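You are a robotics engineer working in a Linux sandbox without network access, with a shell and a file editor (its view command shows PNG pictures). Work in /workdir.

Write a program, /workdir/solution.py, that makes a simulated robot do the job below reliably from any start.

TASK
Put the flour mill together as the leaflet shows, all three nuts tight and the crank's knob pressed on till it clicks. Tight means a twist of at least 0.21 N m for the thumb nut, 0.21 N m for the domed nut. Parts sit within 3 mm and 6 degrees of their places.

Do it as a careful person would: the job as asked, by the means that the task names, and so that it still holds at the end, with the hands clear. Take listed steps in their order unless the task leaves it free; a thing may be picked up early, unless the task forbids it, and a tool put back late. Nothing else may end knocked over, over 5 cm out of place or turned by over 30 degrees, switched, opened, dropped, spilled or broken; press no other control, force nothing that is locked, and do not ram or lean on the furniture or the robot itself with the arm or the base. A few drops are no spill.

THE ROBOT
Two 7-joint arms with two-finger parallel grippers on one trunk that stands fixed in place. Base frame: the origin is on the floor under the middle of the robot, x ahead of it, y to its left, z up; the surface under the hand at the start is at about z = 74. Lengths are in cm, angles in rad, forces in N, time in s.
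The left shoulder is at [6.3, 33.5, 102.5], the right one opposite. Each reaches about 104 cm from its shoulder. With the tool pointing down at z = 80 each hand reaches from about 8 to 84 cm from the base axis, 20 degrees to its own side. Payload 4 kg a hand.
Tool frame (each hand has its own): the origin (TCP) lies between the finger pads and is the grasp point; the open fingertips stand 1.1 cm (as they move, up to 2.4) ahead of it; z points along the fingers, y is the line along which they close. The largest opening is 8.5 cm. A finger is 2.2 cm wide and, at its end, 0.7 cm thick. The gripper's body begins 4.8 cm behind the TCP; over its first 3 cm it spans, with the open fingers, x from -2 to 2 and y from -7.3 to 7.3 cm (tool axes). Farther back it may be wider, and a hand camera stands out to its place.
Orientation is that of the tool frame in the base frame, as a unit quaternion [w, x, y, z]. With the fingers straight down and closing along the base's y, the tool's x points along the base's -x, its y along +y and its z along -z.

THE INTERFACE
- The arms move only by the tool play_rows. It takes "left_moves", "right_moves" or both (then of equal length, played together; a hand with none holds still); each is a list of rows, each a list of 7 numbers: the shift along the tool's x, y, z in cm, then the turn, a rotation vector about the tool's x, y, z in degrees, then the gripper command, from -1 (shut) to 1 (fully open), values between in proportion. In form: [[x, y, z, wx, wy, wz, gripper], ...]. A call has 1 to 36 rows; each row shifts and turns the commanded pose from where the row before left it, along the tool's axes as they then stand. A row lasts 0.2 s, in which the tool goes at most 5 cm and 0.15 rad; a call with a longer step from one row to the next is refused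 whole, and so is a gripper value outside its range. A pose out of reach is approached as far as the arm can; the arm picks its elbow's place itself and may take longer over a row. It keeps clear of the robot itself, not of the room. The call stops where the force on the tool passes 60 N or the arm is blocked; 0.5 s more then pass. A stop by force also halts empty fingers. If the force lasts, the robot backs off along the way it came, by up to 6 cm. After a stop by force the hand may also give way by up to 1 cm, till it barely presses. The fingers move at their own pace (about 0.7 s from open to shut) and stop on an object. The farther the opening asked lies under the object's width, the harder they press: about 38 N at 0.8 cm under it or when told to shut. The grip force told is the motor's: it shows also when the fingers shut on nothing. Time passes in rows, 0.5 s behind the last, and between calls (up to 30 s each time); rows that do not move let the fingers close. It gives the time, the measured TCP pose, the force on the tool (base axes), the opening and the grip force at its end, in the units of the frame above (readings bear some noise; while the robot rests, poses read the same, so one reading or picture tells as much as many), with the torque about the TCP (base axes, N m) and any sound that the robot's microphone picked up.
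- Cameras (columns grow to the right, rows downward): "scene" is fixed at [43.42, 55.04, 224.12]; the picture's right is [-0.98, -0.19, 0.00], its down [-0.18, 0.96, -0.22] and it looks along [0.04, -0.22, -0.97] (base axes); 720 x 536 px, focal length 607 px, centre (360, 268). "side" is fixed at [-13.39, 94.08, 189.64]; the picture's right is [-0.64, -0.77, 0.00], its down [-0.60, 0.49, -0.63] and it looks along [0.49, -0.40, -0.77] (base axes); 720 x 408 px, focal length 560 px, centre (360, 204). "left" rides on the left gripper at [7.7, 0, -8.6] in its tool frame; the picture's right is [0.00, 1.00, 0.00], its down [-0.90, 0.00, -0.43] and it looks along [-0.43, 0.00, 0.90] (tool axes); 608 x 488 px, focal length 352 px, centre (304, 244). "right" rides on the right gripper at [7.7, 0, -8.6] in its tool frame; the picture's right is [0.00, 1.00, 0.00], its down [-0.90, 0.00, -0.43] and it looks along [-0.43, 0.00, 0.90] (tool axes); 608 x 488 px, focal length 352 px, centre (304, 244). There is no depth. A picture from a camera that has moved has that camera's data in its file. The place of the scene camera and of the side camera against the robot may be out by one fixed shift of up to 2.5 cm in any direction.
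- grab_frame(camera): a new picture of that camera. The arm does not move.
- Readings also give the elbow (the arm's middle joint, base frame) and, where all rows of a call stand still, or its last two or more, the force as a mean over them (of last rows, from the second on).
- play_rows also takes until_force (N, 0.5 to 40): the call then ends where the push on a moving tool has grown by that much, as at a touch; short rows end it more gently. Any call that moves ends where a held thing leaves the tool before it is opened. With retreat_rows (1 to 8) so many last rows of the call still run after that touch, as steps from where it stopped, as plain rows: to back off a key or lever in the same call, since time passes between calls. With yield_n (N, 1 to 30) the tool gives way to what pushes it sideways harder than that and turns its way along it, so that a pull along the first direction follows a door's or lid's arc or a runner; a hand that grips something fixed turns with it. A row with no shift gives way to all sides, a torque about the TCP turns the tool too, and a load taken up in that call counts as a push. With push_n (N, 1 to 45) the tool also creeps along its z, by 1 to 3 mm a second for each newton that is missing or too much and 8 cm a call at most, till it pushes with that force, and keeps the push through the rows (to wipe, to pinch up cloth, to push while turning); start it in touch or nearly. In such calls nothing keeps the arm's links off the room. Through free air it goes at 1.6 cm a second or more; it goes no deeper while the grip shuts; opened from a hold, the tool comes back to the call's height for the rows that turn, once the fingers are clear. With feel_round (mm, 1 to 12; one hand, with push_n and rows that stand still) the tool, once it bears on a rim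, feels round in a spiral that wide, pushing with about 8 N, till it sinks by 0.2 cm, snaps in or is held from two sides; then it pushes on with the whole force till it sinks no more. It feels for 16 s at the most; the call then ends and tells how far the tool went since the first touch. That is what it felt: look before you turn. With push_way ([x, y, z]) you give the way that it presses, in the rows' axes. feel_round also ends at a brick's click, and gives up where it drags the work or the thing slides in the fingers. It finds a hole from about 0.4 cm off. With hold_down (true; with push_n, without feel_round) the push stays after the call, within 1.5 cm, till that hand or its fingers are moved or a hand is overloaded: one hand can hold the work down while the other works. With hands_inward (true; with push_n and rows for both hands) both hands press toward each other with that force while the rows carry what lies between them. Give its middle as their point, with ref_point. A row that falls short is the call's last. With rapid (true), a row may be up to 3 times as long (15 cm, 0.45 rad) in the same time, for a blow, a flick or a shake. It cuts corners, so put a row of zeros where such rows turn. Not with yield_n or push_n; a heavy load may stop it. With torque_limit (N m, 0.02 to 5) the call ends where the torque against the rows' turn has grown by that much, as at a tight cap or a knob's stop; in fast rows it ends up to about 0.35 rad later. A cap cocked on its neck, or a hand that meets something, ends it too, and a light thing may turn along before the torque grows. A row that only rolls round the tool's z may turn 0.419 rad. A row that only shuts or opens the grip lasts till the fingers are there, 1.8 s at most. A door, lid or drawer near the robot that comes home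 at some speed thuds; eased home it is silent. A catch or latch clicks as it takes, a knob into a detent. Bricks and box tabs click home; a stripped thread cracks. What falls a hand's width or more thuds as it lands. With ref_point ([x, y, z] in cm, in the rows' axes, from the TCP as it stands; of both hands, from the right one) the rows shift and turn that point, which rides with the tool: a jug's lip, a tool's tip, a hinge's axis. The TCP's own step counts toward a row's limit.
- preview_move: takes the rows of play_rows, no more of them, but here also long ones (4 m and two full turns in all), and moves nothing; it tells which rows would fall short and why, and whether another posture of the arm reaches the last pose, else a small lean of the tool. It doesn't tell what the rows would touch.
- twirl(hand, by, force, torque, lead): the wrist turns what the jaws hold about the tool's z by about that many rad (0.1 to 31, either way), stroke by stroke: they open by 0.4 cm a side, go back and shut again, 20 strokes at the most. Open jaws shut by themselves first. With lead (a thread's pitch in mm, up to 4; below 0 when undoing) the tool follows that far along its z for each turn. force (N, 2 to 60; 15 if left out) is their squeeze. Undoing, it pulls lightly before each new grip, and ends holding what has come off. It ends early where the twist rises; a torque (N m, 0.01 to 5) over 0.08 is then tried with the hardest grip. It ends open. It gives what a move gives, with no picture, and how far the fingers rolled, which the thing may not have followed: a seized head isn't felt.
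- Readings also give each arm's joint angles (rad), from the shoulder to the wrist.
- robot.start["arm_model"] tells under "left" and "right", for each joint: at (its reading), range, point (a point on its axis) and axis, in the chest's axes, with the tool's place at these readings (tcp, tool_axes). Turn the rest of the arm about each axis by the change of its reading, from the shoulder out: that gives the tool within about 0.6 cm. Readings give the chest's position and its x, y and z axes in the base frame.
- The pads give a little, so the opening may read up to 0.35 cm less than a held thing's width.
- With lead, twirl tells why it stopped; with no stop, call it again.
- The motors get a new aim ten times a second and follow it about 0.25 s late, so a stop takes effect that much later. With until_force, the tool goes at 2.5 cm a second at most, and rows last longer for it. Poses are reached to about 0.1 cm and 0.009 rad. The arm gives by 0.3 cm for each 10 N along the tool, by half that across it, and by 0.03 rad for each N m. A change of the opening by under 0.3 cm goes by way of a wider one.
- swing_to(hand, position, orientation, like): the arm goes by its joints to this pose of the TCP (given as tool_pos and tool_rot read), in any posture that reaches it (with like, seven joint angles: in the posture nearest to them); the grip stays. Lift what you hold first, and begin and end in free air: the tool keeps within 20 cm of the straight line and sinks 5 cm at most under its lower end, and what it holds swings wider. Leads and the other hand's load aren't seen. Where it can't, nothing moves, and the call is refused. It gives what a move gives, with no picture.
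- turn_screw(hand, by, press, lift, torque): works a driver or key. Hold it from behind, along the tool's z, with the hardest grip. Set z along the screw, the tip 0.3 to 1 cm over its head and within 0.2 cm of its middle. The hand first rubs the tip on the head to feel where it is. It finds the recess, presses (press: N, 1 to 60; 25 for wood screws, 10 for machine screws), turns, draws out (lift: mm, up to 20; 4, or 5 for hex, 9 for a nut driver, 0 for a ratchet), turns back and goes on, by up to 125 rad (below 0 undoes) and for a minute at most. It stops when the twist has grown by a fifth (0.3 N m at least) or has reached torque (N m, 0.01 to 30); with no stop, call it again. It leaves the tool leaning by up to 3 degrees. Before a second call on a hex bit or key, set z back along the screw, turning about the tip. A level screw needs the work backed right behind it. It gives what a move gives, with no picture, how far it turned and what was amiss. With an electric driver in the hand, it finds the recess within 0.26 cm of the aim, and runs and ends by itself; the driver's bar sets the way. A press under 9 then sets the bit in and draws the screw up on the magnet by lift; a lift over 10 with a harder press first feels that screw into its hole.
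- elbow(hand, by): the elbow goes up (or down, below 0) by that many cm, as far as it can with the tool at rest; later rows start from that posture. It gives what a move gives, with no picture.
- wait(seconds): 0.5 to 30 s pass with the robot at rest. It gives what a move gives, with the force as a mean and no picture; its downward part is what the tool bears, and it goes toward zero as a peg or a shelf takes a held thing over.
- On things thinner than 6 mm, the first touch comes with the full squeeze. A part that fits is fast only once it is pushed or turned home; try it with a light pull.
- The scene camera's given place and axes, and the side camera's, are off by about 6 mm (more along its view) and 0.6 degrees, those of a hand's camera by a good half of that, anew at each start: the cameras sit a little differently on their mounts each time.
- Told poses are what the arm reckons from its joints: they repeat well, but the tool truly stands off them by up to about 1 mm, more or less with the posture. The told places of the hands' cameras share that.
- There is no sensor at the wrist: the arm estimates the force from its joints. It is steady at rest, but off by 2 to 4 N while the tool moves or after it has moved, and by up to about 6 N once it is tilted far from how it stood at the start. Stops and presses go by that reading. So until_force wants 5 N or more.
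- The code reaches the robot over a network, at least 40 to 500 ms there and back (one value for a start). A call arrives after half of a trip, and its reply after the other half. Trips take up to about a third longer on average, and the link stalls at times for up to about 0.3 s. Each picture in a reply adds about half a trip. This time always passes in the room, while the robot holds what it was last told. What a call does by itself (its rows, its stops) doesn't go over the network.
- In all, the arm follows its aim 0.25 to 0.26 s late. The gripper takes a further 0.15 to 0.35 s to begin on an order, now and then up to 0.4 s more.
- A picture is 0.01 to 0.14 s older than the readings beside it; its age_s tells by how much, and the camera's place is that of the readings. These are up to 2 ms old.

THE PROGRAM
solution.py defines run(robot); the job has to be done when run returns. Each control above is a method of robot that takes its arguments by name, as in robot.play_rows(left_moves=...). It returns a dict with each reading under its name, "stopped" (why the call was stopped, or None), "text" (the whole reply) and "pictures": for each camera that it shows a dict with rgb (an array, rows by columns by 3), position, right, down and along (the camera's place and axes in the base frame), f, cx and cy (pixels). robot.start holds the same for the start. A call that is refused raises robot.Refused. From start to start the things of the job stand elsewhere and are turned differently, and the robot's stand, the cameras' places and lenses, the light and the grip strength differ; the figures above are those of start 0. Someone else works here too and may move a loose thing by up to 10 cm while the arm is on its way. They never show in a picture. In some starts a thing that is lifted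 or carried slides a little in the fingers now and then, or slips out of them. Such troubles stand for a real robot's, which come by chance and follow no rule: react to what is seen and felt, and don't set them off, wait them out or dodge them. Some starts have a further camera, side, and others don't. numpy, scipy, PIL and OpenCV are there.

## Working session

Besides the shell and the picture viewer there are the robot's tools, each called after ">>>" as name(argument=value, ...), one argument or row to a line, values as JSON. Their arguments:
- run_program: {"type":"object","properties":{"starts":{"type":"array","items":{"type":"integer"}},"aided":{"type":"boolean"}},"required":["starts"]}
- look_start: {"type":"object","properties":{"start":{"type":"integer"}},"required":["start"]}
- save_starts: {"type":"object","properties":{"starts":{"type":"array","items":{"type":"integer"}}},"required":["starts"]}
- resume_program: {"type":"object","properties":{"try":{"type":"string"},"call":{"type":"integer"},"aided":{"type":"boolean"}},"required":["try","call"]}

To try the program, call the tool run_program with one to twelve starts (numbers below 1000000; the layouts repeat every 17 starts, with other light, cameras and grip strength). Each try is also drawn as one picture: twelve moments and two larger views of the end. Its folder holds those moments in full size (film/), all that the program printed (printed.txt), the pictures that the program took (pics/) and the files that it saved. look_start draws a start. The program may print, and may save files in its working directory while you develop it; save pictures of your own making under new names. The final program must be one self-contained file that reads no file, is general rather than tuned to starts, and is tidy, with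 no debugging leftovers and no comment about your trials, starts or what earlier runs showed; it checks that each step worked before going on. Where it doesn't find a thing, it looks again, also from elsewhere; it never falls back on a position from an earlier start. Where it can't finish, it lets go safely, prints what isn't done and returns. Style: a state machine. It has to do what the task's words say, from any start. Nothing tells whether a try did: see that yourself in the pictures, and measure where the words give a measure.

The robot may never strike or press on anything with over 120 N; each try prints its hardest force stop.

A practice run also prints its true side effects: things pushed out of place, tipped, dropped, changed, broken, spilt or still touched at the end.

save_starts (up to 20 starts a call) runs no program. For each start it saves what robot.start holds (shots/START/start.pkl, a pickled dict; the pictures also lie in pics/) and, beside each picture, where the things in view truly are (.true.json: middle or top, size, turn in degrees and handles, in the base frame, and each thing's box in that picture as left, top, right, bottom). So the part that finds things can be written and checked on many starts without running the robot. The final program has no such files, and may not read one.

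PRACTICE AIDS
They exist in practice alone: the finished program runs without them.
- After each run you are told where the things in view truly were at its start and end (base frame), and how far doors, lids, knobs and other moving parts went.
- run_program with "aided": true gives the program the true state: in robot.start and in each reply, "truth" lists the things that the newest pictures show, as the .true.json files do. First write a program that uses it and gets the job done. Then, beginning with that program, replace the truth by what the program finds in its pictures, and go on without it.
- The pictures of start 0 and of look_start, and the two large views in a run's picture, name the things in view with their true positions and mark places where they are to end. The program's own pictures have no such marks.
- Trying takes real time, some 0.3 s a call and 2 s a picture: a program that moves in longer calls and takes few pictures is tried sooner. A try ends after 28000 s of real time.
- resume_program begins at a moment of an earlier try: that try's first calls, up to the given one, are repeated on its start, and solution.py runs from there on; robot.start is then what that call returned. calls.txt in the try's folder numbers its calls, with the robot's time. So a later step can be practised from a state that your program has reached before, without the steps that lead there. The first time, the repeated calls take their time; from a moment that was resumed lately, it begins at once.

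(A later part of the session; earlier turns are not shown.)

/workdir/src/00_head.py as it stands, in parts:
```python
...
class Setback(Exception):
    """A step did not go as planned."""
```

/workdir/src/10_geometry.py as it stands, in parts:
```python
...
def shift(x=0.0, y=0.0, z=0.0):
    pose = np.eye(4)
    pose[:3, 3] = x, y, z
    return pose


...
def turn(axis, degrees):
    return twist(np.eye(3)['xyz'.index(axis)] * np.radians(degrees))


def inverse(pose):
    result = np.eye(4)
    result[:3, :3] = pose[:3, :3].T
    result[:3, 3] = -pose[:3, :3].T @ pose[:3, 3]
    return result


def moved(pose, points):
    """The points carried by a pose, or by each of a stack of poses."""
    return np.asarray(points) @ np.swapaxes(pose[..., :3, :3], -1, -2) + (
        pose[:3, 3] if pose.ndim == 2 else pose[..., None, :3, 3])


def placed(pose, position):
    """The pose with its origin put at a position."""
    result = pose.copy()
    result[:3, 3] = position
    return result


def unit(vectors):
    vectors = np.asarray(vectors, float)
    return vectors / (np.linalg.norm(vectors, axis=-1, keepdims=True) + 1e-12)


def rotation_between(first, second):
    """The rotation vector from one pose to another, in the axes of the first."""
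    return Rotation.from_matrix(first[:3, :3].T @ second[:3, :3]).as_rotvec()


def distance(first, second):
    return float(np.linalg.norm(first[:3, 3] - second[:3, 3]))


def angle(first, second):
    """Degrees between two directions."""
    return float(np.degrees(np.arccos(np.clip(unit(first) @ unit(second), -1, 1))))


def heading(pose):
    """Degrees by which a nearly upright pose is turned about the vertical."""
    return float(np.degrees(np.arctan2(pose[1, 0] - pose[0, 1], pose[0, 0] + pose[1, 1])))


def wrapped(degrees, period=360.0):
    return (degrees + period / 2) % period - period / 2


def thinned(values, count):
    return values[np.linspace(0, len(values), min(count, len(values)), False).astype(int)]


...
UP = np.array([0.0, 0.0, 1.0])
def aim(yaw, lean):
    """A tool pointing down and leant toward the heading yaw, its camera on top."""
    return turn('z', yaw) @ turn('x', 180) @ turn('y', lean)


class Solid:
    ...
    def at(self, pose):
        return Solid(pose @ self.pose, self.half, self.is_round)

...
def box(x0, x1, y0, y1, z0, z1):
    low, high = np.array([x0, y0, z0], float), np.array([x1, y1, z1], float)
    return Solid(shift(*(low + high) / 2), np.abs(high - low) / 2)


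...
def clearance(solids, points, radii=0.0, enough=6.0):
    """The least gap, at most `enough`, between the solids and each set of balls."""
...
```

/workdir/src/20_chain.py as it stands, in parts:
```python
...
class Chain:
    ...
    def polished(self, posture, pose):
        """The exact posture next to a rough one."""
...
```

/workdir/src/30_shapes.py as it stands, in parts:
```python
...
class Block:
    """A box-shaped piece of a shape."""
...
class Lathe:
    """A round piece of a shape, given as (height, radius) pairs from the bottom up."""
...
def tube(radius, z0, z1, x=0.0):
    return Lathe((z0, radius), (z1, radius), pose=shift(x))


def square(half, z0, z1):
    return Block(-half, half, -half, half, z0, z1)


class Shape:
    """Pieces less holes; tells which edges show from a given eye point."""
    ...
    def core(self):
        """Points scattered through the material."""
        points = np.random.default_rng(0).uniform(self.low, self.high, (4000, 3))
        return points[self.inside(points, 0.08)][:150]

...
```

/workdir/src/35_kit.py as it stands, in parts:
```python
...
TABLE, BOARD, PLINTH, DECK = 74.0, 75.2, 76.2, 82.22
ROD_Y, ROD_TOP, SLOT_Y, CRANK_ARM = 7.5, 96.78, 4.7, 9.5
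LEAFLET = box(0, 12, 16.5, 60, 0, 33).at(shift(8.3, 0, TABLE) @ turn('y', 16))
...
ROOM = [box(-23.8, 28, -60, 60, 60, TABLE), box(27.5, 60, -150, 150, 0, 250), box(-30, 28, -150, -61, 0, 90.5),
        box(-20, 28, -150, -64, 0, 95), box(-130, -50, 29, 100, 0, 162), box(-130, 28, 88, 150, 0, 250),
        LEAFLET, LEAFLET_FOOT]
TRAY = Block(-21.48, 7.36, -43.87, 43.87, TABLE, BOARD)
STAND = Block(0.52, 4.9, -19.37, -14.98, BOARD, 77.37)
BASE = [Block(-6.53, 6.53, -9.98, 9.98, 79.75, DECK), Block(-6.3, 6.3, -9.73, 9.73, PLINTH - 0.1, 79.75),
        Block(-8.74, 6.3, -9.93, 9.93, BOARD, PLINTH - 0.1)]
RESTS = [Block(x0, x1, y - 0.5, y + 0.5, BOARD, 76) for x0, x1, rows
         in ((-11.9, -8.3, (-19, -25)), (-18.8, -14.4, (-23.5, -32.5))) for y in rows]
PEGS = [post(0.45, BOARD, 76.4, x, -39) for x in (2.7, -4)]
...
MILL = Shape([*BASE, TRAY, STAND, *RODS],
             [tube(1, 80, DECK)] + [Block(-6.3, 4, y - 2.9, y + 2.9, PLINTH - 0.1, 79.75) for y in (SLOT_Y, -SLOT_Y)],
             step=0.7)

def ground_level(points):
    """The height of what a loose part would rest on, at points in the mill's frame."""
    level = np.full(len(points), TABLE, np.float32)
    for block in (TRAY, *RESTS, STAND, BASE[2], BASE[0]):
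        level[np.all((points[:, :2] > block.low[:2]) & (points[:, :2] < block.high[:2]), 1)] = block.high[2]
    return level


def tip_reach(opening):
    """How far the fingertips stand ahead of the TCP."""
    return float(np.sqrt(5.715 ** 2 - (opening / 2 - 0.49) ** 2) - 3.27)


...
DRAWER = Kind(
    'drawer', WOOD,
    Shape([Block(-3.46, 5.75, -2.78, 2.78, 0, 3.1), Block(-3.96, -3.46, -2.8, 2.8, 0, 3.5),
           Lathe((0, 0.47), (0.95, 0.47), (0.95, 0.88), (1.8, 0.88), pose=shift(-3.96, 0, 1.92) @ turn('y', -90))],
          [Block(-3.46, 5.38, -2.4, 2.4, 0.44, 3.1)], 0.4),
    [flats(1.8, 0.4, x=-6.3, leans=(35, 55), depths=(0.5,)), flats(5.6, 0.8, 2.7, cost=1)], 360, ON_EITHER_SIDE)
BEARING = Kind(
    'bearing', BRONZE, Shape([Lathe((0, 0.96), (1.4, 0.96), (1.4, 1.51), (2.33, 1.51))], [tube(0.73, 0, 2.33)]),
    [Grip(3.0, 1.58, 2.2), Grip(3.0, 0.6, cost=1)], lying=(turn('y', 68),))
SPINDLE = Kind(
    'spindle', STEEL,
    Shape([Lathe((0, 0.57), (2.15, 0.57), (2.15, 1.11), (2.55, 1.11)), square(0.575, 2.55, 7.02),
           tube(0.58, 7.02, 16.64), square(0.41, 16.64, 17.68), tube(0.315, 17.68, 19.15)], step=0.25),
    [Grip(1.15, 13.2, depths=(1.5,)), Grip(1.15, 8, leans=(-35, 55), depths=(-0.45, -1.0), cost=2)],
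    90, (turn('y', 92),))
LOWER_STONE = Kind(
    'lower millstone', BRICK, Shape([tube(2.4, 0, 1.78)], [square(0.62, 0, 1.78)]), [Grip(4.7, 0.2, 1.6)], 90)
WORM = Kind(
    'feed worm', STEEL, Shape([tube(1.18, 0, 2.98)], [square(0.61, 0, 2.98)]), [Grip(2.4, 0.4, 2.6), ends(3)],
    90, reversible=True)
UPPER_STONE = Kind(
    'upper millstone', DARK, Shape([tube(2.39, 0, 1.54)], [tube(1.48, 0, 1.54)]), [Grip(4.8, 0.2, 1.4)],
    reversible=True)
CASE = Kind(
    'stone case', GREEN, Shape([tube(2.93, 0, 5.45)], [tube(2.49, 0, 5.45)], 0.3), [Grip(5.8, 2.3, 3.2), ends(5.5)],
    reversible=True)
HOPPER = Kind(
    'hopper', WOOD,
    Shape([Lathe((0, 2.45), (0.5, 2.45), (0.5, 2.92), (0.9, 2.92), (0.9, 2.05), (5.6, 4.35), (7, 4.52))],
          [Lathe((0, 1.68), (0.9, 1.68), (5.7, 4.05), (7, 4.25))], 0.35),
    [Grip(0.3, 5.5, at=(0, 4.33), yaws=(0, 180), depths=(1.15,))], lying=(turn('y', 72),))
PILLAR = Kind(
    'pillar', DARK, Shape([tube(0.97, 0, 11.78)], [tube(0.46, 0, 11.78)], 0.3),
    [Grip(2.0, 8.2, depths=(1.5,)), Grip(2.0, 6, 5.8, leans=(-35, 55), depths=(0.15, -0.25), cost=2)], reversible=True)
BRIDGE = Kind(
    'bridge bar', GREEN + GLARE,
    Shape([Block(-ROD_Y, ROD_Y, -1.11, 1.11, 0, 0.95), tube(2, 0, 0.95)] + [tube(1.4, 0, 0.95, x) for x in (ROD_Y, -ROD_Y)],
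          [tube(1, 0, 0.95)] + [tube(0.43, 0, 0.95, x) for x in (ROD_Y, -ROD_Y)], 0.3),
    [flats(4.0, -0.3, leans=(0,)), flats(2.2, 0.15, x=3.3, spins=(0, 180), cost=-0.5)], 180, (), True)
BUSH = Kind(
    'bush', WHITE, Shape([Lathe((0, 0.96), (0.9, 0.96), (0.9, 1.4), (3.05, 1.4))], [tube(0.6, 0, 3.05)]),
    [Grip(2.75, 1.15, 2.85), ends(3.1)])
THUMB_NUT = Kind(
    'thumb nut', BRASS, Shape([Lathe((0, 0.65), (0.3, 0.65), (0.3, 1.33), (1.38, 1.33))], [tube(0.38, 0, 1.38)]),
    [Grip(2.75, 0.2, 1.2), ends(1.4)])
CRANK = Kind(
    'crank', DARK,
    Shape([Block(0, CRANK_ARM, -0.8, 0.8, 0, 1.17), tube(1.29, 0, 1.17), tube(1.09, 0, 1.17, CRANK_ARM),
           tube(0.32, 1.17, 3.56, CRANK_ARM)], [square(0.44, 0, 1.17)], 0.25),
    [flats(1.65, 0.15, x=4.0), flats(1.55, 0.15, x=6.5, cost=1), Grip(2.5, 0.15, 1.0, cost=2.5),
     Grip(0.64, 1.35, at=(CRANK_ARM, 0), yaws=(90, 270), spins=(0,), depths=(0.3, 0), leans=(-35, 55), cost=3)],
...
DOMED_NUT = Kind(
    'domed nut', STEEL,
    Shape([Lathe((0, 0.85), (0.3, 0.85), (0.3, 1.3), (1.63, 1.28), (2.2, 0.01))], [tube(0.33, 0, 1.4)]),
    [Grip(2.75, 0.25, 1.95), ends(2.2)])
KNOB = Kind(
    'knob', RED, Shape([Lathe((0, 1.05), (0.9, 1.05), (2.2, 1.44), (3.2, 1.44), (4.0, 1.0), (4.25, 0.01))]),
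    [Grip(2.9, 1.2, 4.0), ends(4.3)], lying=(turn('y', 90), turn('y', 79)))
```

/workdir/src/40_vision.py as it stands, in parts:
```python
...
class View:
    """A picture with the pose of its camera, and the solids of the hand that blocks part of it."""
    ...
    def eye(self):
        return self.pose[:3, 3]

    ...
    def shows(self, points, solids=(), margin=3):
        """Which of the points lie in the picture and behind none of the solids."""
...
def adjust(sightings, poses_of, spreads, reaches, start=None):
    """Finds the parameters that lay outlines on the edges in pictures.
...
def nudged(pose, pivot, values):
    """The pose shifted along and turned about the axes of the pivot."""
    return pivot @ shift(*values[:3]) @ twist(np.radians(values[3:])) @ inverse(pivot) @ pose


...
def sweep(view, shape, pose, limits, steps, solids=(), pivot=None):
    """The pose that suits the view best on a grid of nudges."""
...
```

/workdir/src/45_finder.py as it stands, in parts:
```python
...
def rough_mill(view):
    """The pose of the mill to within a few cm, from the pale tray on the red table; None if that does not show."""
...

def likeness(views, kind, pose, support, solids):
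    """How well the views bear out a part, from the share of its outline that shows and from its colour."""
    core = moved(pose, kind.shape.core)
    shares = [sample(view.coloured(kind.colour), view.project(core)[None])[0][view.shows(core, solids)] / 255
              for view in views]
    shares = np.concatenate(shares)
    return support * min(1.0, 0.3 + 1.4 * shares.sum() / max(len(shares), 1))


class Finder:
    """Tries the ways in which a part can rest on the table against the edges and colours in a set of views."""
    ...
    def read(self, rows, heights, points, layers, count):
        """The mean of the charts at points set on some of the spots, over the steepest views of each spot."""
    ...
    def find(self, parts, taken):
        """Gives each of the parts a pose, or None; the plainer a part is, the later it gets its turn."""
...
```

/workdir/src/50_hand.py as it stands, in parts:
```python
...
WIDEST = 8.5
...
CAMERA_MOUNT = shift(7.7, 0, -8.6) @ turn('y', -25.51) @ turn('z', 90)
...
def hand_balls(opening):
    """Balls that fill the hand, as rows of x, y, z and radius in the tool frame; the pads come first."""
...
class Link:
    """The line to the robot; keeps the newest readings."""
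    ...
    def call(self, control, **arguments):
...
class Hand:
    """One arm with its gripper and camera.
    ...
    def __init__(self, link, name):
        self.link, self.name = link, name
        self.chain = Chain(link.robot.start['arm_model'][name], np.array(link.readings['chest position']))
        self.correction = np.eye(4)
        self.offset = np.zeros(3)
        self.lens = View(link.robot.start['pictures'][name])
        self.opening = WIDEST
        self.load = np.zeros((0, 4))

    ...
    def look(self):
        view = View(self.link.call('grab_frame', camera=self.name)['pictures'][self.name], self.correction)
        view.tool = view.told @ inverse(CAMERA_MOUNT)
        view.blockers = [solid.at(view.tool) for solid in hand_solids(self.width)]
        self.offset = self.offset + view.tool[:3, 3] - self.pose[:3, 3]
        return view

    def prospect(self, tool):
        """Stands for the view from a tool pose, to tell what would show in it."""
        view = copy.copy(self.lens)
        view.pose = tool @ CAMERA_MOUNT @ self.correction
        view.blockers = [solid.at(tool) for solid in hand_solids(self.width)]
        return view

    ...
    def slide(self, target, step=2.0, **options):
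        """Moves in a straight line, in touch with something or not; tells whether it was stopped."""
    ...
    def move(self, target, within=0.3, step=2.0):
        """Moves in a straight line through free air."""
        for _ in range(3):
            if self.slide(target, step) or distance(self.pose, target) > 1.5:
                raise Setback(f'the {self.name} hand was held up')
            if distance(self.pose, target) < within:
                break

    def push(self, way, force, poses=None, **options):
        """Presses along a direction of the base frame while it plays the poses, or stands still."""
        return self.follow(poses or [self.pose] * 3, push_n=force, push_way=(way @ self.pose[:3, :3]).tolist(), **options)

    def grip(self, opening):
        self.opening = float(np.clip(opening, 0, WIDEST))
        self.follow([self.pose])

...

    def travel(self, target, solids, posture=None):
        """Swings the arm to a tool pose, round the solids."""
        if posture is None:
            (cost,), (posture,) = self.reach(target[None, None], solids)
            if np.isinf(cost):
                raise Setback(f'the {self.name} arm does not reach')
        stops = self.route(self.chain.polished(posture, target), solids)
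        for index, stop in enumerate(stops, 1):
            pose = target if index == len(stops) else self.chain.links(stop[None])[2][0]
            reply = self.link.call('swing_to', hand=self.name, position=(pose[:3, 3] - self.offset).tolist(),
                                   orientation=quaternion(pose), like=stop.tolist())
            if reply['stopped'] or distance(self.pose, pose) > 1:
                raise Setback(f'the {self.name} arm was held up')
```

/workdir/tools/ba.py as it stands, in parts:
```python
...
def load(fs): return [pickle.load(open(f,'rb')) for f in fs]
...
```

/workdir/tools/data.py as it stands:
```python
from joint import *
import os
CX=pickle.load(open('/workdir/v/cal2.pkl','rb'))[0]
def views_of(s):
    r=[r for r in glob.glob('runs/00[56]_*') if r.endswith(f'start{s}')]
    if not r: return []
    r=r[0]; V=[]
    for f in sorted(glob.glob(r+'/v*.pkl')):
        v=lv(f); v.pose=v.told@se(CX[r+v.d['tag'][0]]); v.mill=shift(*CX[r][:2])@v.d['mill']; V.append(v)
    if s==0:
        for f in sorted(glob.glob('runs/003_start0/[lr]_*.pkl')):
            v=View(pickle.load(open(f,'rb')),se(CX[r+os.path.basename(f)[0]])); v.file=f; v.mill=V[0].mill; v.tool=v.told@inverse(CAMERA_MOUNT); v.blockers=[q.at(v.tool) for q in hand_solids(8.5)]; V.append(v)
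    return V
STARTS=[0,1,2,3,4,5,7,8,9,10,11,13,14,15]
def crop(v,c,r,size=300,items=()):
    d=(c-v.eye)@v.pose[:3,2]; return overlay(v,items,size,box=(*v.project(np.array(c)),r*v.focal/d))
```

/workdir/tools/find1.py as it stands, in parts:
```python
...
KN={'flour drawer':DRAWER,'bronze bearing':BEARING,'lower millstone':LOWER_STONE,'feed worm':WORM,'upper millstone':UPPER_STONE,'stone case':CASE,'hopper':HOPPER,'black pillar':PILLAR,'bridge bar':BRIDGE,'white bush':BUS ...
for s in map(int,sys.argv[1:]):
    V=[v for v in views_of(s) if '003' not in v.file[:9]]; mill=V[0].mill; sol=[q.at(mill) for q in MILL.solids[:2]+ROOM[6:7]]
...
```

```bash
cd /workdir && cat >> src/35_kit.py <<'E'


class Part:
    """One step of the leaflet. The part goes to its seat against the direction `way`, over the length `stroke`."""

    def __init__(self, kind, seat, mouth, way=UP):
        self.kind, self.seat, self.way = kind, seat, np.array(way, float)
        self.stroke = mouth - seat[:3, 3] @ self.way
        self.on_spindle = mouth == SPINDLE_TOP
        self.pose, self.fitted, self.setbacks, self.moves = None, False, 0, 0

    @property
    def solids(self):
        return [] if self.pose is None else [solid.at(self.pose) for solid in self.kind.shape.solids]

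    @property
    def centre(self):
        return moved(self.pose, self.kind.shape.centre)


SPINDLE_TOP, SHOULDER = 100.2, 97.67


def leaflet():
    """The parts in the order in which they go on."""
    return [*(Part(DRAWER, shift(-2.35, y, PLINTH), 12.3, (-1, 0, 0)) for y in (SLOT_Y, -SLOT_Y)),
            Part(BEARING, shift(z=80.82), DECK),
            Part(SPINDLE, shift(z=81.03), 83.2),
            Part(LOWER_STONE, shift(z=83.58), SPINDLE_TOP),
            Part(WORM, shift(z=85.38), SPINDLE_TOP),
            Part(UPPER_STONE, shift(z=85.38), SPINDLE_TOP),
            Part(CASE, shift(z=DECK), SPINDLE_TOP),
            Part(HOPPER, shift(z=87.2), SPINDLE_TOP),
            *(Part(PILLAR, shift(0, y, DECK), ROD_TOP) for y in (ROD_Y, -ROD_Y)),
            Part(BRIDGE, shift(z=94.0) @ turn('z', 90), SPINDLE_TOP),
            Part(BUSH, shift(z=94.1), SPINDLE_TOP),
            *(Part(THUMB_NUT, shift(0, y, 95.0), ROD_TOP) for y in (ROD_Y, -ROD_Y)),
            Part(CRANK, shift(z=SHOULDER) @ turn('z', -90), SPINDLE_TOP),
            Part(DOMED_NUT, shift(z=98.85), SPINDLE_TOP),
            Part(KNOB, shift(0, -CRANK_ARM, 98.85), 101.25)]
E
cat > src/60_planner.py <<'E'


# ---------------------------------------------------------------- choosing grasps

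# A grasp that works at one place: the fingers' opening, and the posture in which to hover before it.
Option = namedtuple('Option', 'cost grasp opening posture')
# A pick with one hand, and where to set the part down; None means its seat.
Move = namedtuple('Move', 'cost hand option target')
HOVER = 6.0


def options(hand, grasps, pose, retreat, solids, slacks=(2.2, 0.8)):
    """The grasps of a part at a pose from which the hand can draw back along `retreat`."""
    tools = pose @ np.array([grasp.tool for grasp in grasps])
    widths = np.array([grasp.width for grasp in grasps])
    costs = np.array([grasp.cost for grasp in grasps]) + 6 * np.abs(tools[:, 2, 1])
    openings = np.zeros(len(grasps))
    sensible = (tools[:, 2, 2] < 0.1) & (np.abs(tools[:, 2, 1]) < 0.3)
    for width, (rank, slack) in itertools.product(set(widths), enumerate(slacks)):
        rows = np.flatnonzero(sensible & (widths == width) & (openings == 0))
        balls = np.vstack([hand_balls(min(width + slack, WIDEST)), hand_balls(width)])
        pads = balls[:, 3] < 0.4
        room = np.full(len(grasps), 1.5)
        for share in np.linspace(0, 1, 2 + int(np.linalg.norm(retreat) / 1.5)):
            centres = moved(tools[rows], balls[:, :3]) + share * retreat
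            room[rows] = np.minimum(room[rows], clearance(solids, centres[:, ~pads], balls[~pads, 3], 1.5))
            rows = rows[(room[rows] > 0.25) & (clearance(solids, centres[:, pads], balls[pads, 3], 0.5) > 0.08)]
        openings[rows] = min(width + slack, WIDEST)
        costs[rows] += 1.5 * rank + 1.2 * (1.5 - room[rows]) ** 2
    rows = np.flatnonzero(openings)
    if not len(rows):
        return []
    strains, postures = hand.reach(np.stack([shift(*retreat) @ tools[rows], tools[rows]], 1), solids)
    return sorted((Option(costs[row] + strain, grasps[row], openings[row], posture)
                   for row, strain, posture in zip(rows, strains, postures) if np.isfinite(strain)),
                  key=lambda option: option.cost)


class Planner:
    """Finds the next move that brings a part nearer to its seat: straight there, or to a free spot of the tray."""

    def __init__(self, hands, mill, part, seat, solids):
        self.hands, self.mill, self.kind, self.solids = hands, mill, part.kind, solids
        self.upright = part.pose[2, 2] > 0.999
        spots = np.vstack([thinned(self.kind.shape.points, 150), self.kind.shape.core[:50]])
        clear = {}
        for grasp in self.kind.grasps:
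            if grasp.family not in clear:
                balls = hand_balls(grasp.width)
                balls = balls[balls[:, 2] < -2]
                gaps = np.linalg.norm(moved(grasp.tool, balls[:, :3])[:, None] - spots, axis=2) - balls[:, 3:]
                clear[grasp.family] = gaps.min() > 0.1
        self.grasps = [grasp for grasp in self.kind.grasps if clear[grasp.family]]
        self.start = self.place(part.pose)
        straight = [grasp for grasp in self.grasps if self.kind not in (THUMB_NUT, DOMED_NUT) or grasp.tool[2, 2] < -0.99]
        self.seat = self.place(seat, straight, mill[:3, :3] @ part.way * (part.stroke + 2.5), (0.8,))

    def place(self, pose, grasps=None, retreat=HOVER * UP, slacks=(2.2, 0.8)):
        """The best option at a pose for each hand and each distinct way to hold the part."""
        return {(hand, option.grasp.family, option.grasp.spin % (self.kind.period or 1)): option for hand in self.hands
                for option in options(hand, grasps or self.grasps, pose, retreat, self.solids, slacks)[::-1]}

    @staticmethod
    def link(first, second, target=None, onward=0.0):
        moves = [Move(first[key].cost + second[key].cost + onward, key[0], first[key], target)
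                 for key in first if key in second]
        return min(moves, key=lambda move: move.cost, default=Move(np.inf, None, None, None))

    def stages(self, spot, attitudes):
        """The part resting at a spot of the tray in each of the attitudes, with its options there."""
        shape, found = self.kind.shape, []
        for attitude in attitudes:
            pose = attitude @ shift(*-shape.centre)
            pose = self.mill @ shift(*spot[:2], BOARD - moved(pose, shape.points)[:, 2].min()) @ pose
            if clearance(self.solids, moved(pose, shape.points) + 0.7 * UP) > 0.6:
                found.append((pose, self.place(pose)))
        return found

    def free_spots(self):
        """Roomy spots of the tray, those near the mill's front first."""
        spots = np.array([(x, y, BOARD + 1.3) for x in (-15, -12, -8, -4, 0) for y in range(-36, 37, 2)])
        standing = [solid for solid in self.solids if solid.pose[2, 3] > BOARD]
        room = clearance(standing, moved(self.mill, spots)[:, None], enough=3.5 + self.kind.shape.size / 2)
        merit = room - 0.15 * np.abs(spots[:, 1])
        for _ in range(4):
            best = spots[merit.argmax()]
            merit[np.linalg.norm(spots - best, axis=1) < 7] = -np.inf
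            yield best

    def next_move(self):
        best = self.link(self.start, self.seat if self.upright else {})
        period = self.kind.period
        spins = [turn('z', yaw) for yaw in range(0, period or 1, 30 if period == 90 else 45)]
        for spot in self.free_spots():
            if best.cost < (11 if best.target is None else 21):
                break
            upright = [(pose, place, self.link(place, self.seat).cost + 5) for pose, place in self.stages(spot, spins)]
            moves = [best] + [self.link(self.start, place, pose, onward) for pose, place, onward in upright]
            if all(np.isinf(move.cost) for move in moves):
                lying = [turn('z', yaw) @ side for yaw in range(0, 360, 45) for side in self.kind.lying[:1]]
                for pose, place in self.stages(spot, lying):
                    rest = min((self.link(place, then).cost + onward for _, then, onward in upright), default=np.inf)
                    moves.append(self.link(self.start, place, pose, rest / 2 + 5))
            best = min(moves, key=lambda move: move.cost)
        if np.isinf(best.cost):
            raise Setback('no grasp suits it')
        return best
E
cat > src/70_job.py <<'E'


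# ---------------------------------------------------------------- the job

class State(Enum):
    SURVEY = auto()
    CHOOSE = auto()
    SEARCH = auto()
    APPROACH = auto()
    PICK = auto()
    SET_DOWN = auto()
    CARRY = auto()
    INSERT = auto()
    TIGHTEN = auto()
    PRESS = auto()
    RELEASE = auto()
    CHECK = auto()
    RECOVER = auto()
    FINISH = auto()
    END = auto()


# Where the hands look from: the spot looked at, the camera's height over it, the tool's heading and its leans.
OVERVIEW = (-2, 0, 82), 36, 30, (25,)
LOOKOUTS = {
    'left': [((-2, 0, 82), 29, yaw, (lean,)) for yaw, lean in ((110, -5), (-40, 50), (-90, -5))]
    + [((x, y, 75), height, None, (15, 25))
       for x, y, height in ((12, 6, 35), (-14, 12, 35), (-2, 28, 30), (-12, 30, 30), (-2, 47, 30), (-12, 47, 30))],
    'right': [((-6, -22, 76), 30, -50, (0, 10)), ((-2, -8, 78), 32, 20, (50,)), ((-2, 0, 82), 29, 60, (25,)),
              ((-3, -20, 76), 33, 130, (0, 10))]
    + [((x, y, 75), 35, None, (15, 25, 35))
       for x, y in ((14, -12), (-14, -4), (-12, -24), (14, -28), (8, -44), (-12, -44))]}
PARKED = {'left': shift(35, 61, 112) @ aim(0, 0), 'right': shift(35, -38, 112) @ aim(0, 0)}
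UNSEEN = [box(-24, 28, -60, 60, TABLE, 84), box(-3, 5, -34, 10, TABLE, 97)]
TOUCH = 6.0
PITCH = 1.5


class Job:
    """The state machine. Each state is the method of its name, which returns the next state."""

    def __init__(self, robot):
        self.link = Link(robot)
        self.left, self.right = self.hands = [Hand(self.link, name) for name in ('left', 'right')]
        self.parts = leaflet()
        self.mill = self.part = self.move = self.hand = None
        self.held = None
        self.surveyed = False

    def run(self):
        state = State.SURVEY
        while state is not State.END:
            try:
                state = getattr(self, state.name.lower())()
            except Setback as setback:
                print(f'{state.name.lower()} {self.part.kind.name if self.part else ""}: {setback}')
                state = State.END if state is State.FINISH else State.RECOVER

    # ---- what is where

    def the(self, kind):
        return next(part for part in self.parts if part.kind is kind)

    def solids(self, without=None):
        fixed = ROOM + MILL.solids + PEGS + [rest.solids[0] for rest in RESTS] + ([] if self.surveyed else UNSEEN)
        return ([solid.at(self.mill) for solid in fixed]
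                + [solid for part in self.parts if part is not without for solid in part.solids])

    def obstacles(self, hand, without=None):
        return self.solids(without) + self.other(hand).solids()

    def screens(self, without=()):
        """What may hide a part from a camera."""
        return ([solid.at(self.mill) for solid in (box(-6.3, 6.3, -9.7, 9.7, BOARD, DECK - 0.1), LEAFLET)]
                + [solid for part in self.parts if part not in without for solid in part.solids])

    def other(self, hand):
        return self.left if hand is self.right else self.right

    @property
    def way(self):
        return self.mill[:3, :3] @ self.part.way

    @property
    def seat(self):
        """Where the current part belongs, given how the spindle and the crank stand."""
        seat = self.mill @ self.part.seat
        if self.part.kind is KNOB:
            return placed(seat, [*moved(self.the(CRANK).pose, [CRANK_ARM, 0, 0])[:2], seat[2, 3]])
        if self.part.on_spindle and self.part.kind in (LOWER_STONE, WORM, CRANK):
            return seat @ turn('z', wrapped(heading(self.the(SPINDLE).pose) - heading(self.mill), 90))
        return seat

    @property
    def height(self):
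        """How far the held part is from its seat."""
        return float(((self.hand.pose @ self.held)[:3, 3] - self.seat[:3, 3]) @ self.way)

    # ---- moving and looking

    def park(self, hand):
        if distance(hand.pose, PARKED[hand.name]) > 2:
            hand.travel(PARKED[hand.name], self.obstacles(hand))

    def use(self, hand):
        self.park(self.other(hand))
        self.hand = hand

    def views_of(self, hand, lookouts):
        """Takes a picture from each of the lookouts that the hand can reach."""
        self.use(hand)
        views = []
        for spot, height, yaw, leans in lookouts:
            yaws = range(-180, 180, 30) if yaw is None else range(yaw - 20, yaw + 21, 10)
            cameras = [self.mill @ aim(each, lean) @ CAMERA_MOUNT for each in yaws for lean in leans]
            tools = np.array([placed(camera, moved(self.mill, spot) + camera[:3, 2] * height / camera[2, 2])
                              for camera in cameras]) @ inverse(CAMERA_MOUNT)
            solids, balls = self.obstacles(hand), hand_balls(WIDEST)
            costs, postures = hand.reach(tools[:, None], solids)
            costs[clearance(solids, moved(tools, balls[:, :3]), balls[:, 3]) < 1.5] = np.inf
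            if np.isfinite(costs.min()):
                hand.travel(tools[costs.argmin()], solids, postures[costs.argmin()], WIDEST)
                views.append(hand.look())
        return views

    def calibrate(self, views):
        """Fits the mill's pose and the way each camera sits on its mount to the views of the mill."""
        def unpack(values):
            return (shift(*values[12:14]) @ self.mill @ turn('z', values[14]),
                    [nudged(np.eye(4), np.eye(4), each) for each in (values[:6], values[6:12])])

        def poses_of(values):
            mill, mounts = unpack(values)
            return [view.pose @ inverse(view.told @ mount) @ mill for mount, own in zip(mounts, views) for view in own]

        values, support = adjust([(view, MILL, ()) for own in views for view in own], poses_of,
                                 [0.3, 0.3, 0.5, 0.3, 0.3, 0.3] * 2 + [1, 1, 1], (12, 8, 5, 3, 2, 2))
        if support < 0.5:
            raise Setback('the pictures of the base do not agree')
        self.mill, mounts = unpack(values)
        for hand, mount, own in zip(self.hands, mounts, views):
            hand.correction = mount
            for view in own:
                view.pose = view.told @ mount

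    def identify(self, views, parts):
        """Finds loose parts in the views."""
        taken = [solid for part in self.parts if part not in parts for solid in part.solids]
        Finder(views, self.mill, self.screens(self.parts)).find(parts, taken)
        for part in parts:
            if part.pose is not None:
                part.pose = settled(part.kind, part.pose)

    def measure(self, view, part, pose):
        """Refines the pose of a resting part in a close view; returns None if it is not there."""
        shape, screens = part.kind.shape, self.screens([part])
        spreads = (0.2, 0.2, 0.01, 0.05, 0.05, 5) if pose[2, 2] > 0.999 else (0.2, 0.2, 0.05, 2, 2, 4)
        found = []
        for guess in (pose, sweep(view, shape, pose, (1.2, 1.2, 0, 0, 0, 12 * bool(part.kind.period)), (0.1, 4), screens)):
            fitted, support = fit([view], shape, guess, spreads, screens)
            found.append((likeness([view], part.kind, fitted, support, screens), fitted))
        score, pose = max(found, key=lambda each: each[0])
        return settled(part.kind, pose) if score > 0.28 else None

    def holds(self):
        return abs(self.hand.width - self.move.option.grasp.width + 0.1) < min(0.45, 0.5 * self.move.option.grasp.width)

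    def inspect_load(self, view):
        """Measures how the part sits in the fingers."""
        if not self.holds():
            raise Setback('it is not between the fingers')
        kind, pose = self.part.kind, view.tool @ self.held
        across = unit(np.cross(view.tool[:3, 1], pose[:3, 2] + 0.001 * view.tool[:3, 2]))
        pivot = shift(*moved(view.tool, [0, 0, tip_reach(self.hand.width) - 1]))
        pivot[:3, :3] = np.c_[across, view.tool[:3, 1], np.cross(across, view.tool[:3, 1])]
        spin = 2 if kind.period in (90, 360) else 0.2
        firm, firm_support = fit([view], kind.shape, pose, (0.1, 0.05, 0.005, 0.02, 0.05, spin), (), (5, 3, 2), pivot)
        guess = sweep(view, kind.shape, pose, (0.9, 0, 0.9, 0, 16, 0), (0.08, 4), (), pivot)
        loose, loose_support = fit([view], kind.shape, guess, (0.2, 0.05, 0.2, 1, 4, 2 * spin), (), (6, 4, 3, 2), pivot)
        pose, support = (loose, loose_support) if loose_support > firm_support + 0.06 else (firm, firm_support)
        if support < 0.2:
            raise Setback('it does not sit in the fingers as it should')
        self.held = inverse(view.tool) @ pose
        spots = np.vstack([thinned(kind.shape.points, 50), kind.shape.core[:30]])
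        self.hand.load = np.c_[moved(self.held, spots), np.full(len(spots), 0.2)]

    def bring(self, pose, retreat):
        """The best way to hold the part at a pose: the tool's pose there, and the posture for hovering."""
        grasp = self.move.option.grasp
        grasps = [grasp._replace(tool=turn('z', spin) @ inverse(self.held))
                  for spin in range(0, 360, self.part.kind.period or 15)]
        found = options(self.hand, grasps, shift(z=0.15) @ pose, retreat, self.solids(), (0.8,))
        if not found:
            raise Setback('the hand has no room to put it there')
        return pose @ found[0].grasp.tool, found[0].posture

    def let_go(self, retreat):
        self.part.pose = self.hand.pose @ self.held
        self.hand.grip(self.hand.width + 0.9)
        self.held, self.hand.load = None, np.zeros((0, 4))
        self.hand.move(shift(*retreat) @ self.hand.pose)

    def feed(self, depth):
        """Moves the part on to a height over its seat, feeling for the way where it catches."""
        hand = self.hand
        for attempt in range(7):
            stopped = hand.slide(shift(*self.way * (depth - 0.25 - self.height)) @ hand.pose, 0.25, until_force=TOUCH)
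            if not self.holds():
                raise Setback('it slipped out')
            if not stopped or self.height < depth + 0.2:
                return
            before = self.height
            if self.part.kind in (LOWER_STONE, WORM, CRANK) and attempt % 2:
                pose = hand.pose @ self.held
                hand.push(-self.way, 5, [pose @ turn('z', 9 * np.sin(phase)) @ inverse(self.held)
                                         for phase in np.linspace(0, 2 * np.pi, 24)])
            else:
                hand.push(-self.way, 10, feel_round=3)
        raise Setback('it does not go on')

    # ---- the states

    def survey(self):
        """Finds the mill, calibrates the hand cameras on it and finds all parts."""
        self.mill = rough_mill(View(self.link.robot.start['pictures']['scene']))
        if self.mill is None:
            raise Setback('the tray does not show')
        first = self.views_of(self.left, [OVERVIEW])
        for view in first:
            self.mill = sweep(view, MILL, self.mill, (6, 6, 0, 0, 0, 4), (0.25, 1), pivot=self.mill)
        views = [first + self.views_of(self.left, LOOKOUTS['left']), self.views_of(self.right, LOOKOUTS['right'])]
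        self.calibrate(views)
        views = views[0] + views[1]
        stand = self.mill @ shift(*(STAND.low + STAND.high)[:2] / 2, BOARD)
        pose, support = max((fit(views, SPINDLE.shape, stand @ turn('z', yaw), (0.05, 0.05, 0.01, 0.5, 0.5, 5),
                                 self.screens(), (4, 3, 2), stand) for yaw in (0, 22, 45, 68)), key=lambda each: each[1])
        if support > 0.3:
            self.the(SPINDLE).pose = pose
        self.identify(views, [part for part in self.parts if part.pose is None])
        self.surveyed = True
        return State.CHOOSE

    def choose(self):
        """Takes the next step of the leaflet."""
        self.part = next((part for part in self.parts if not part.fitted), None)
        if self.part is None:
            return State.FINISH
        return State.SEARCH if self.part.pose is None else State.APPROACH

    def search(self):
        """Looks the whole table over for the loose parts."""
        self.surveyed = False
        views = [view for hand in (self.hand, self.other(self.hand)) for view in self.views_of(hand, LOOKOUTS[hand.name])]
        self.identify(views, [part for part in self.parts if not part.fitted])
        self.surveyed = True
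        if self.part.pose is None:
            raise Setback('it is nowhere to be seen')
        return State.APPROACH

    def approach(self):
        """Chooses a grasp, hovers over the part and looks at it closely."""
        part = self.part
        self.move = Planner(self.hands, self.mill, part, self.seat, self.solids(part)).next_move()
        self.use(self.move.hand)
        option = self.move.option
        planned = part.pose @ option.grasp.tool
        self.hand.travel(shift(z=HOVER) @ planned, self.obstacles(self.hand), option.posture, option.opening)
        pose = self.measure(self.hand.look(), part, part.pose)
        if pose is None:
            raise Setback('it is no longer where it was')
        part.pose = pose
        return State.PICK if distance(planned, pose @ option.grasp.tool) < 0.6 else State.APPROACH

    def pick(self):
        hand, part, grasp = self.hand, self.part, self.move.option.grasp
        tool = part.pose @ grasp.tool
        hand.move(shift(z=HOVER - 1) @ tool)
        if hand.slide(tool, 0.5, until_force=8) and distance(hand.pose, tool) > 0.25:
            raise Setback('the fingers met something')
        hand.move(tool, 0.04)
        hand.grip(0)
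        self.held = inverse(hand.pose) @ part.pose
        self.held[1, 3] = inverse(grasp.tool)[1, 3]
        if not self.holds():
            raise Setback('the fingers missed it')
        part.pose = None
        hand.move(shift(z=HOVER) @ hand.pose, step=1.2)
        self.inspect_load(hand.look())
        return State.CARRY if self.move.target is None else State.SET_DOWN

    def set_down(self):
        """Rests the part on a free spot of the tray, to take it anew."""
        hand = self.hand
        tool, posture = self.bring(self.move.target, HOVER * UP)
        target = tool @ self.held
        hand.travel(shift(z=HOVER) @ tool, self.obstacles(hand), posture)
        self.inspect_load(hand.look())
        tool = target @ inverse(self.held)
        if not hand.slide(shift(z=0.6) @ tool, 0.5, until_force=8):
            hand.slide(shift(z=-0.1) @ tool, 0.12, until_force=TOUCH)
        self.let_go(HOVER * UP)
        self.part.pose = target
        self.part.moves += 1
        if self.part.moves > 6:
            raise Setback('it does not come to rest as it should')
        return State.APPROACH

    def carry(self):
        """Brings the part before its seat, and measures both in one picture."""
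        hand, part = self.hand, self.part
        retreat = self.way * (part.stroke + 2.5) + (1 - self.way[2]) * 1.5 * UP
        tool, posture = self.bring(self.seat, retreat)
        self.spin = inverse(self.seat) @ tool @ self.held
        hover = shift(*retreat) @ tool
        mouth = self.seat[:3, 3] + self.way * part.stroke + np.mgrid[-0.6:0.7:0.6, -0.6:0.7:0.6, -2.4:0.1:0.8].reshape(3, -1).T
        solids, choices = self.obstacles(hand), []
        for reach, yaw in [(0, 0), *itertools.product((2.5, 4.5, 6.5), range(0, 360, 45))]:
            aside = shift(*moved(turn('z', yaw), [reach, 0, 0])) @ hover
            bent = hand.chain.polished(posture, aside)
            shown = hand.prospect(aside).shows(mouth, [solid.at(aside @ self.held) for solid in part.kind.shape.solids], 20)
            if reach == 0 or np.isfinite(hand.chain.strain(bent)) and hand.gaps(np.linspace(bent, posture, 5), solids).min() > 1:
                choices.append((shown.mean() - 0.02 * reach, aside, bent))
        _, aside, bent = max(choices, key=lambda each: each[0])
        hand.travel(aside, solids, bent)
        view = hand.look()
        self.inspect_load(view)
        self.lead_in = self.sight(view)
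        return State.INSERT

    def sight(self, view):
        """How far the mouth of the seat is seen to lie off its nominal place."""
        part = self.part
        mouth = self.seat[:3, 3] + self.way * part.stroke
        if part.kind is DRAWER:
            return 0.2 * UP
        if part.on_spindle:
            spindle = self.the(SPINDLE)
            foot = placed(self.mill, spindle.pose[:3, 3])
            screens = self.screens([spindle]) + [solid.at(view.tool @ self.held) for solid in part.kind.shape.solids]
            guess = sweep(view, SPINDLE.shape, spindle.pose, (0, 0, 0, 3, 3, 0), (1, 0.25), screens, foot)
            pose, support = fit([view], SPINDLE.shape, guess, (0.01, 0.01, 0.005, 0.5, 0.5, 2), screens, (4, 3, 2), foot)
            if support > 0.25:
                spindle.pose = pose
            seen = moved(spindle.pose, SPINDLE.shape.high * UP)
        else:
            if part.kind is KNOB:
                shape, pose = CRANK.shape, self.the(CRANK).pose
            elif part.kind is SPINDLE:
                shape, pose = BEARING.shape, self.the(BEARING).pose
            else:
                shape, pose = (HOLE if part.kind is BEARING else ROD_TIP), shift(*mouth)
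            screens = [solid.at(view.tool @ self.held) for solid in part.kind.shape.solids]
            fitted, support = fit([view], shape, pose, (0.1, 0.1, 0.005, 0.01, 0.01, 0.5), screens, (4, 3, 2))
            seen = moved(fitted @ inverse(pose), mouth) if support > 0.3 else mouth
        return (seen - mouth) * [1, 1, 0]

    def insert(self):
        hand, part = self.hand, self.part
        tool = self.seat @ self.spin @ inverse(self.held)
        hand.move(shift(*self.lead_in + self.way * (part.stroke + 1.5)) @ tool)
        hand.move(shift(*self.lead_in + self.way * (part.stroke + 0.5)) @ tool, 0.025, 0.5)
        if part.kind in (THUMB_NUT, DOMED_NUT):
            hand.slide(shift(*self.lead_in) @ tool, 0.12, until_force=TOUCH)
            return State.TIGHTEN
        if part.kind is KNOB:
            hand.slide(shift(*self.lead_in) @ tool, 0.12, until_force=TOUCH)
            return State.PRESS
        guided = 2.0 if part.kind is DRAWER else SHOULDER - 0.35 - part.seat[2, 3]
        if part.kind is DRAWER or part.on_spindle and guided > 0:
            self.feed(guided)
            hand.slide(shift(*-self.lead_in) @ hand.pose, 0.15)
        self.feed(0)
        return State.RELEASE

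    def tighten(self):
        hand = self.hand
        pose = hand.pose @ self.held
        hand.push(-UP, 5)
        for _ in range(4):
            reply = self.link.call('twirl', hand=hand.name, by=31, force=15, torque=0.35, lead=PITCH)
            hand.opening = hand.width
            hand.look()
            if reply['stopped']:
                break
        return State.RELEASE

    def press(self):
        for force in (10, 20, 30):
            self.hand.push(-UP, force, [self.hand.pose] * 8)
        self.hand.slide(shift(z=0.3) @ self.hand.pose)
        return State.RELEASE

    def release(self):
        part = self.part
        self.let_go(self.way * (3 if part.kind is DRAWER else max(part.stroke + 2, HOVER)))
        return State.CHECK

    def check(self):
        part = self.part
        view, screens = self.hand.look(), self.screens([part, self.the(SPINDLE)])
        pose = settled(part.kind, part.pose)
        pose[2, 3] = self.seat[2, 3]
        pose, support = fit([view], part.kind.shape, pose, (0.15, 0.15, 0.01, 0.1, 0.1, 3), screens)
        part.pose, part.fitted = pose, True
        return State.CHOOSE

    def recover(self):
        if self.part is None:
            return State.FINISH
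        self.part.setbacks += 1
        if self.part.setbacks > 1 or self.held is not None and self.holds():
            return State.END
        self.held, self.hand.load = None, np.zeros((0, 4))
        self.hand.grip(self.move.option.opening)
        self.hand.slide(shift(z=HOVER) @ self.hand.pose)
        return State.SEARCH

    def finish(self):
        for hand in self.hands:
            self.park(hand)
        return State.END


def run(robot):
    Job(robot).run()
E
python3 - <<'E'
s=open('/workdir/src/45_finder.py').read()
s=s.replace('''def likeness(''','''def settled(kind, pose):
    """The pose of a resting part, set exactly upright on its support if it stands nearly so."""
    if kind.reversible and pose[2, 2] < -0.2:
        pose = pose @ shift(z=kind.shape.high[2]) @ turn('x', 180)
    if angle(pose[:3, 2], UP) > 2 + 20 / kind.shape.size ** 1.5:
        return pose
    upright = shift(*moved(pose, kind.shape.centre)) @ turn('z', heading(pose)) @ shift(*-kind.shape.centre)
    levels = np.array([TABLE] + [block.high[2] for block in SUPPORTS])
    upright[2, 3] = levels[np.abs(levels - upright[2, 3]).argmin()]
    return upright


def likeness(''')
open('/workdir/src/45_finder.py','w').write(s)
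s=open('/workdir/src/35_kit.py').read()
s=s.replace("for block in (TRAY, *RESTS, STAND, BASE[2], BASE[0]):","for block in SUPPORTS:")
s=s.replace('''

def ground_level''','''HOLE = Shape([square(3, -1, 0)], [tube(1, -1, 0)])
ROD_TIP = Shape([Lathe((-5, 0.387), (-1.73, 0.387), (-1.73, 0.314), (0, 0.314))], step=0.1)
SUPPORTS = [TRAY, *RESTS, STAND, BASE[2], BASE[0]]


def ground_level''')
s=s.replace("HOLE = Shape([square(3, -1, 0)], [tube(1, -1, 0)])","HOLE = Shape([Block(-6.53, 6.53, -9.98, 9.98, -2.4, 0)], [tube(1, -2.2, 0)], 0.3)")
open('/workdir/src/35_kit.py','w').write(s)
s=open('/workdir/src/50_hand.py').read()
s=s.replace('''    def travel(self, target, solids, posture=None):
        """Swings the arm to a tool pose, round the solids."""
''','''    def travel(self, target, solids, posture=None, opening=None):
        """Swings the arm to a tool pose, round the solids, and sets the fingers to an opening."""
        if opening is not None and opening < self.opening:
            self.grip(opening)
''')
s+='''        if opening is not None and opening > self.opening:
            self.grip(opening)
'''
open('/workdir/src/50_hand.py','w').write(s)
E
cat > exp/dbg.py <<'E'


# ======== debug wrapper
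import pickle, time, traceback, sys
np.set_printoptions(suppress=True,precision=2,linewidth=200)
_D=dict(n=0,job=None,calls=0,state='')
_log=open('log.txt','w'); _full=open('full.txt','w'); _fits=open('fits.pkl','wb')
def log(*a): print(*a,file=_log,flush=True)
def _m(p):
    j=_D['job']; return moved(inverse(j.mill),p) if j and j.mill is not None else np.array(p)
def _name(shape): return next((k for k,v in globals().items() if v is shape or getattr(v,'shape',None) is shape),'?')
_call=Link.call
def _c(self,control,**a):
    _D['calls']+=1
    r=_call(self,control,**a)
    if control=='grab_frame': _D['truth']=r.get('truth'); return r
    print('#',_D['calls'],control,r['text'],file=_full,flush=True)
    h=a.get('hand') or ('left' if 'left_moves' in a else 'right'); hand=getattr(_D['job'],h)
    o={k:v for k,v in a.items() if k not in('left_moves','right_moves','position','orientation','like','hand','push_way')}
    rows=a.get(h+'_moves'); known=('left_','right_','chest','time_s','stopped','text','pictures','truth')
    log(f"  #{_D['calls']} {r['time_s']:.0f}s {h[0]} {control[:5]}{len(rows) if rows else ''}",o or '',_m(hand.pose[:3,3]),'F',np.round(hand.read('ft_force')).astype(int),'w',hand.width,
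        ('part %s'%_m((hand.pose@_D['job'].held)[:3,3])) if _D['job'].held is not None else '',r['stopped'] or '',{k:v for k,v in r.items() if not k.startswith(known)} or '')
    return r
Link.call=_c
_look=Hand.look
def _l(self):
    v=_look(self); _D['n']+=1; v.n=_D['n']; j=_D['job']; t=_D.get('truth'); t=t.get('things') if isinstance(t,dict) else t
    pickle.dump(dict(png=cv2.imencode('.png',v.rgb)[1],told=v.told,pose=v.pose,focal=v.focal,middle=v.middle,tag=self.name[0]+_D['state'],width=self.width,mill=j.mill,truth=t,held=j.held),open(f"v{v.n:03d}.pkl",'wb'))
    log(f"  look v{v.n} call {_D['calls']}",*[f"TRUE {_m(x['centre'])} yaw {x['yaw']} tilt {x['tilt']} z {x['foot_top_z']}" for x in t or [] if j.part and j.part.kind.name in x['name']])
    return v
Hand.look=_l
_fit=fit
def fit(views,shape,pose,spreads,solids=(),*a,**k):
    p,s=_fit(views,shape,pose,spreads,solids,*a,**k); who=sys._getframe(1).f_code.co_name
    if who!='sightings':
        log(f"    fit {who} {_name(shape)} sup {s:.2f} c {_m(moved(p,shape.centre))} d {moved(p,shape.centre)-moved(pose,shape.centre)} rot {np.degrees(rotation_between(pose,p)).round(1)} yaw {heading(p):.1f} tilt {angle(p[:3,2],UP):.1f}")
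        pickle.dump((views[-1].n,_D['state'],who,_name(shape),pose,p,s),_fits); _fits.flush()
    return p,s
def _wrap(name):
    f=getattr(Job,name)
    def g(self):
        _D['job']=self; _D['state']=name
        log(f"{name.upper()} {self.part.kind.name if self.part else ''} cpu {time.process_time():.0f}")
        try: r=f(self)
        except Setback as e: log('!! SETBACK',name,self.part.kind.name if self.part else '',e); raise
        except Exception: log('!! '+traceback.format_exc()); raise
        if name=='approach' and self.move: m=self.move; log(f"    move {m.hand.name} cost {m.cost:.1f} fam {m.option.grasp.family[1:]} w {m.option.grasp.width} spin {m.option.grasp.spin} open {m.option.opening:.1f} ->",None if m.target is None else (_m(m.target[:3,3]),round(heading(m.target)),round(angle(m.target[:3,2],UP))))
        if name in('survey','search'):
            for p in self.parts:
                if not p.fitted: log('    found',p.kind.name,None if p.pose is None else (_m(p.centre),round(angle(p.pose[:3,2],UP)),round(getattr(p,'score',0),2)))
        if name in('survey','search','check','set_down'):
            pickle.dump(dict(mill=self.mill,corr=[h.correction for h in self.hands],poses=[p.pose for p in self.parts],fitted=[p.fitted for p in self.parts],read={k:v for k,v in self.link.readings.items() if k!='pictures'},arm=self.link.robot.start['arm_model']),open(f"s{_D['calls']:04d}.pkl",'wb'))
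        return r
    setattr(Job,name,g)
for _s in State:
    if _s is not State.END: _wrap(_s.name.lower())
E
cat > tools/plan1.py <<'E'
from data import *
import types,time
from find1 import KN
def job_of(s):
    st=pickle.load(open(f'shots/{s%17}/start.pkl','rb')); j=Job(types.SimpleNamespace(start=st)); j.mill=views_of(s)[0].mill; j.surveyed=True
    for n,p in pickle.load(open(f'v/found{s}.pkl','rb')):
        if p is not None: next(q for q in j.parts if q.kind is KN[n] and q.pose is None).pose=settled(KN[n],p)
    j.the(SPINDLE).pose=j.mill@shift(2.7,-17.2,75.2)
    if s==10: j.the(DOMED_NUT).pose=j.mill@shift(13,-28,76.2)@turn('x',180)
    return j
for s in ARGS:
    j=job_of(s); o=''; t0=time.time()
    for p in j.parts:
        j.part=p; o+=' '+p.kind.name[:5]+':'
        for k in range(4):
            if p.pose is None: break
            try: m=Planner(j.hands,j.mill,p,j.seat,j.solids(p)).next_move()
            except Setback: P=Planner(j.hands,j.mill,p,j.seat,j.solids(p)); o+=f'FAIL({len(P.start)},{len(P.seat)})'; break
            o+=f"{m.hand.name[0]}{m.option.grasp.family[3]}({m.cost:.0f})"
            if m.target is None: break
            p.pose=m.target
        p.pose=j.seat; p.fitted=True
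    print(s,f'{time.time()-t0:.0f}s',o,flush=True)
E
sed -i 's/^for s in map(int,sys.argv\[1:\]):/for s in (ARGS if __name__=="__main__" else []):/' tools/find1.py; echo "ARGS=[int(a) for a in sys.argv[1:] if a.isdigit()]" >> tools/data.py
export OMP_NUM_THREADS=1 OPENBLAS_NUM_THREADS=1; time (python3 tools/plan1.py 0 9 & python3 tools/plan1.py 10 13; wait)
```

```text
0 17s  drawe:FAIL(6,2) drawe:FAIL(5,2) beari:l0(1) spind:l0(1) lower:l15(9)r55(2) feed :l-35(3) upper:l-35(3) stone:l-35(4) hoppe:l55(2) pilla:l-15(2) pilla:l15(2) bridg:l-35(0) bush:r-35(2) thumb:r0(6)l0(1) thumb:l0(1) crank:l0(1) domed:r0(6)l0(1) knob:r-35(7)l0(1)
10 20s  drawe:FAIL(6,0) drawe:l15(13)r35(2) beari:l0(1) spind:l0(0) lower:l-35(5) feed :l-35(5) upper:l-35(5) stone:l-35(9) hoppe:l35(2) pilla:l0(1) pilla:l0(1) bridg:l35(0) bush:l0(1) thumb:l0(1) thumb:FAIL(0,1) crank:l55(2) domed:l-35(16)r-35(12)l0(2) knob:l0(0)
9 26s  drawe:FAIL(4,2) drawe:l0(12)l35(4) beari:l0(0) spind:l-15(1) lower:l-35(2) feed :l-35(3) upper:l0(8)r55(2) stone:l-35(3) hoppe:l55(2) pilla:l-35(2) pilla:l35(2) bridg:l-35(1) bush:l-15(1) thumb:l0(1) thumb:FAIL(0,1) crank:r55(11)l-35(2) domed:l0(4) knob:r70(12)l70(8)l-15(1)
13 33s  drawe:l0(13)r35(2) drawe:l0(10)r35(2) beari:l-15(1) spind:l0(0) lower:l-35(4) feed :r70(4) upper:l15(8)r55(2) stone:l-35(5) hoppe:l35(2) pilla:l0(1) pilla:l0(1) bridg:l35(1) bush:l0(1) thumb:l0(1) thumb:l0(1) crank:r55(22)l55(14)l0(1) domed:r-15(7)l0(1) knob:l-15(1)
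real	0m53.948s
user	1m36.253s
sys	0m0.690s
```

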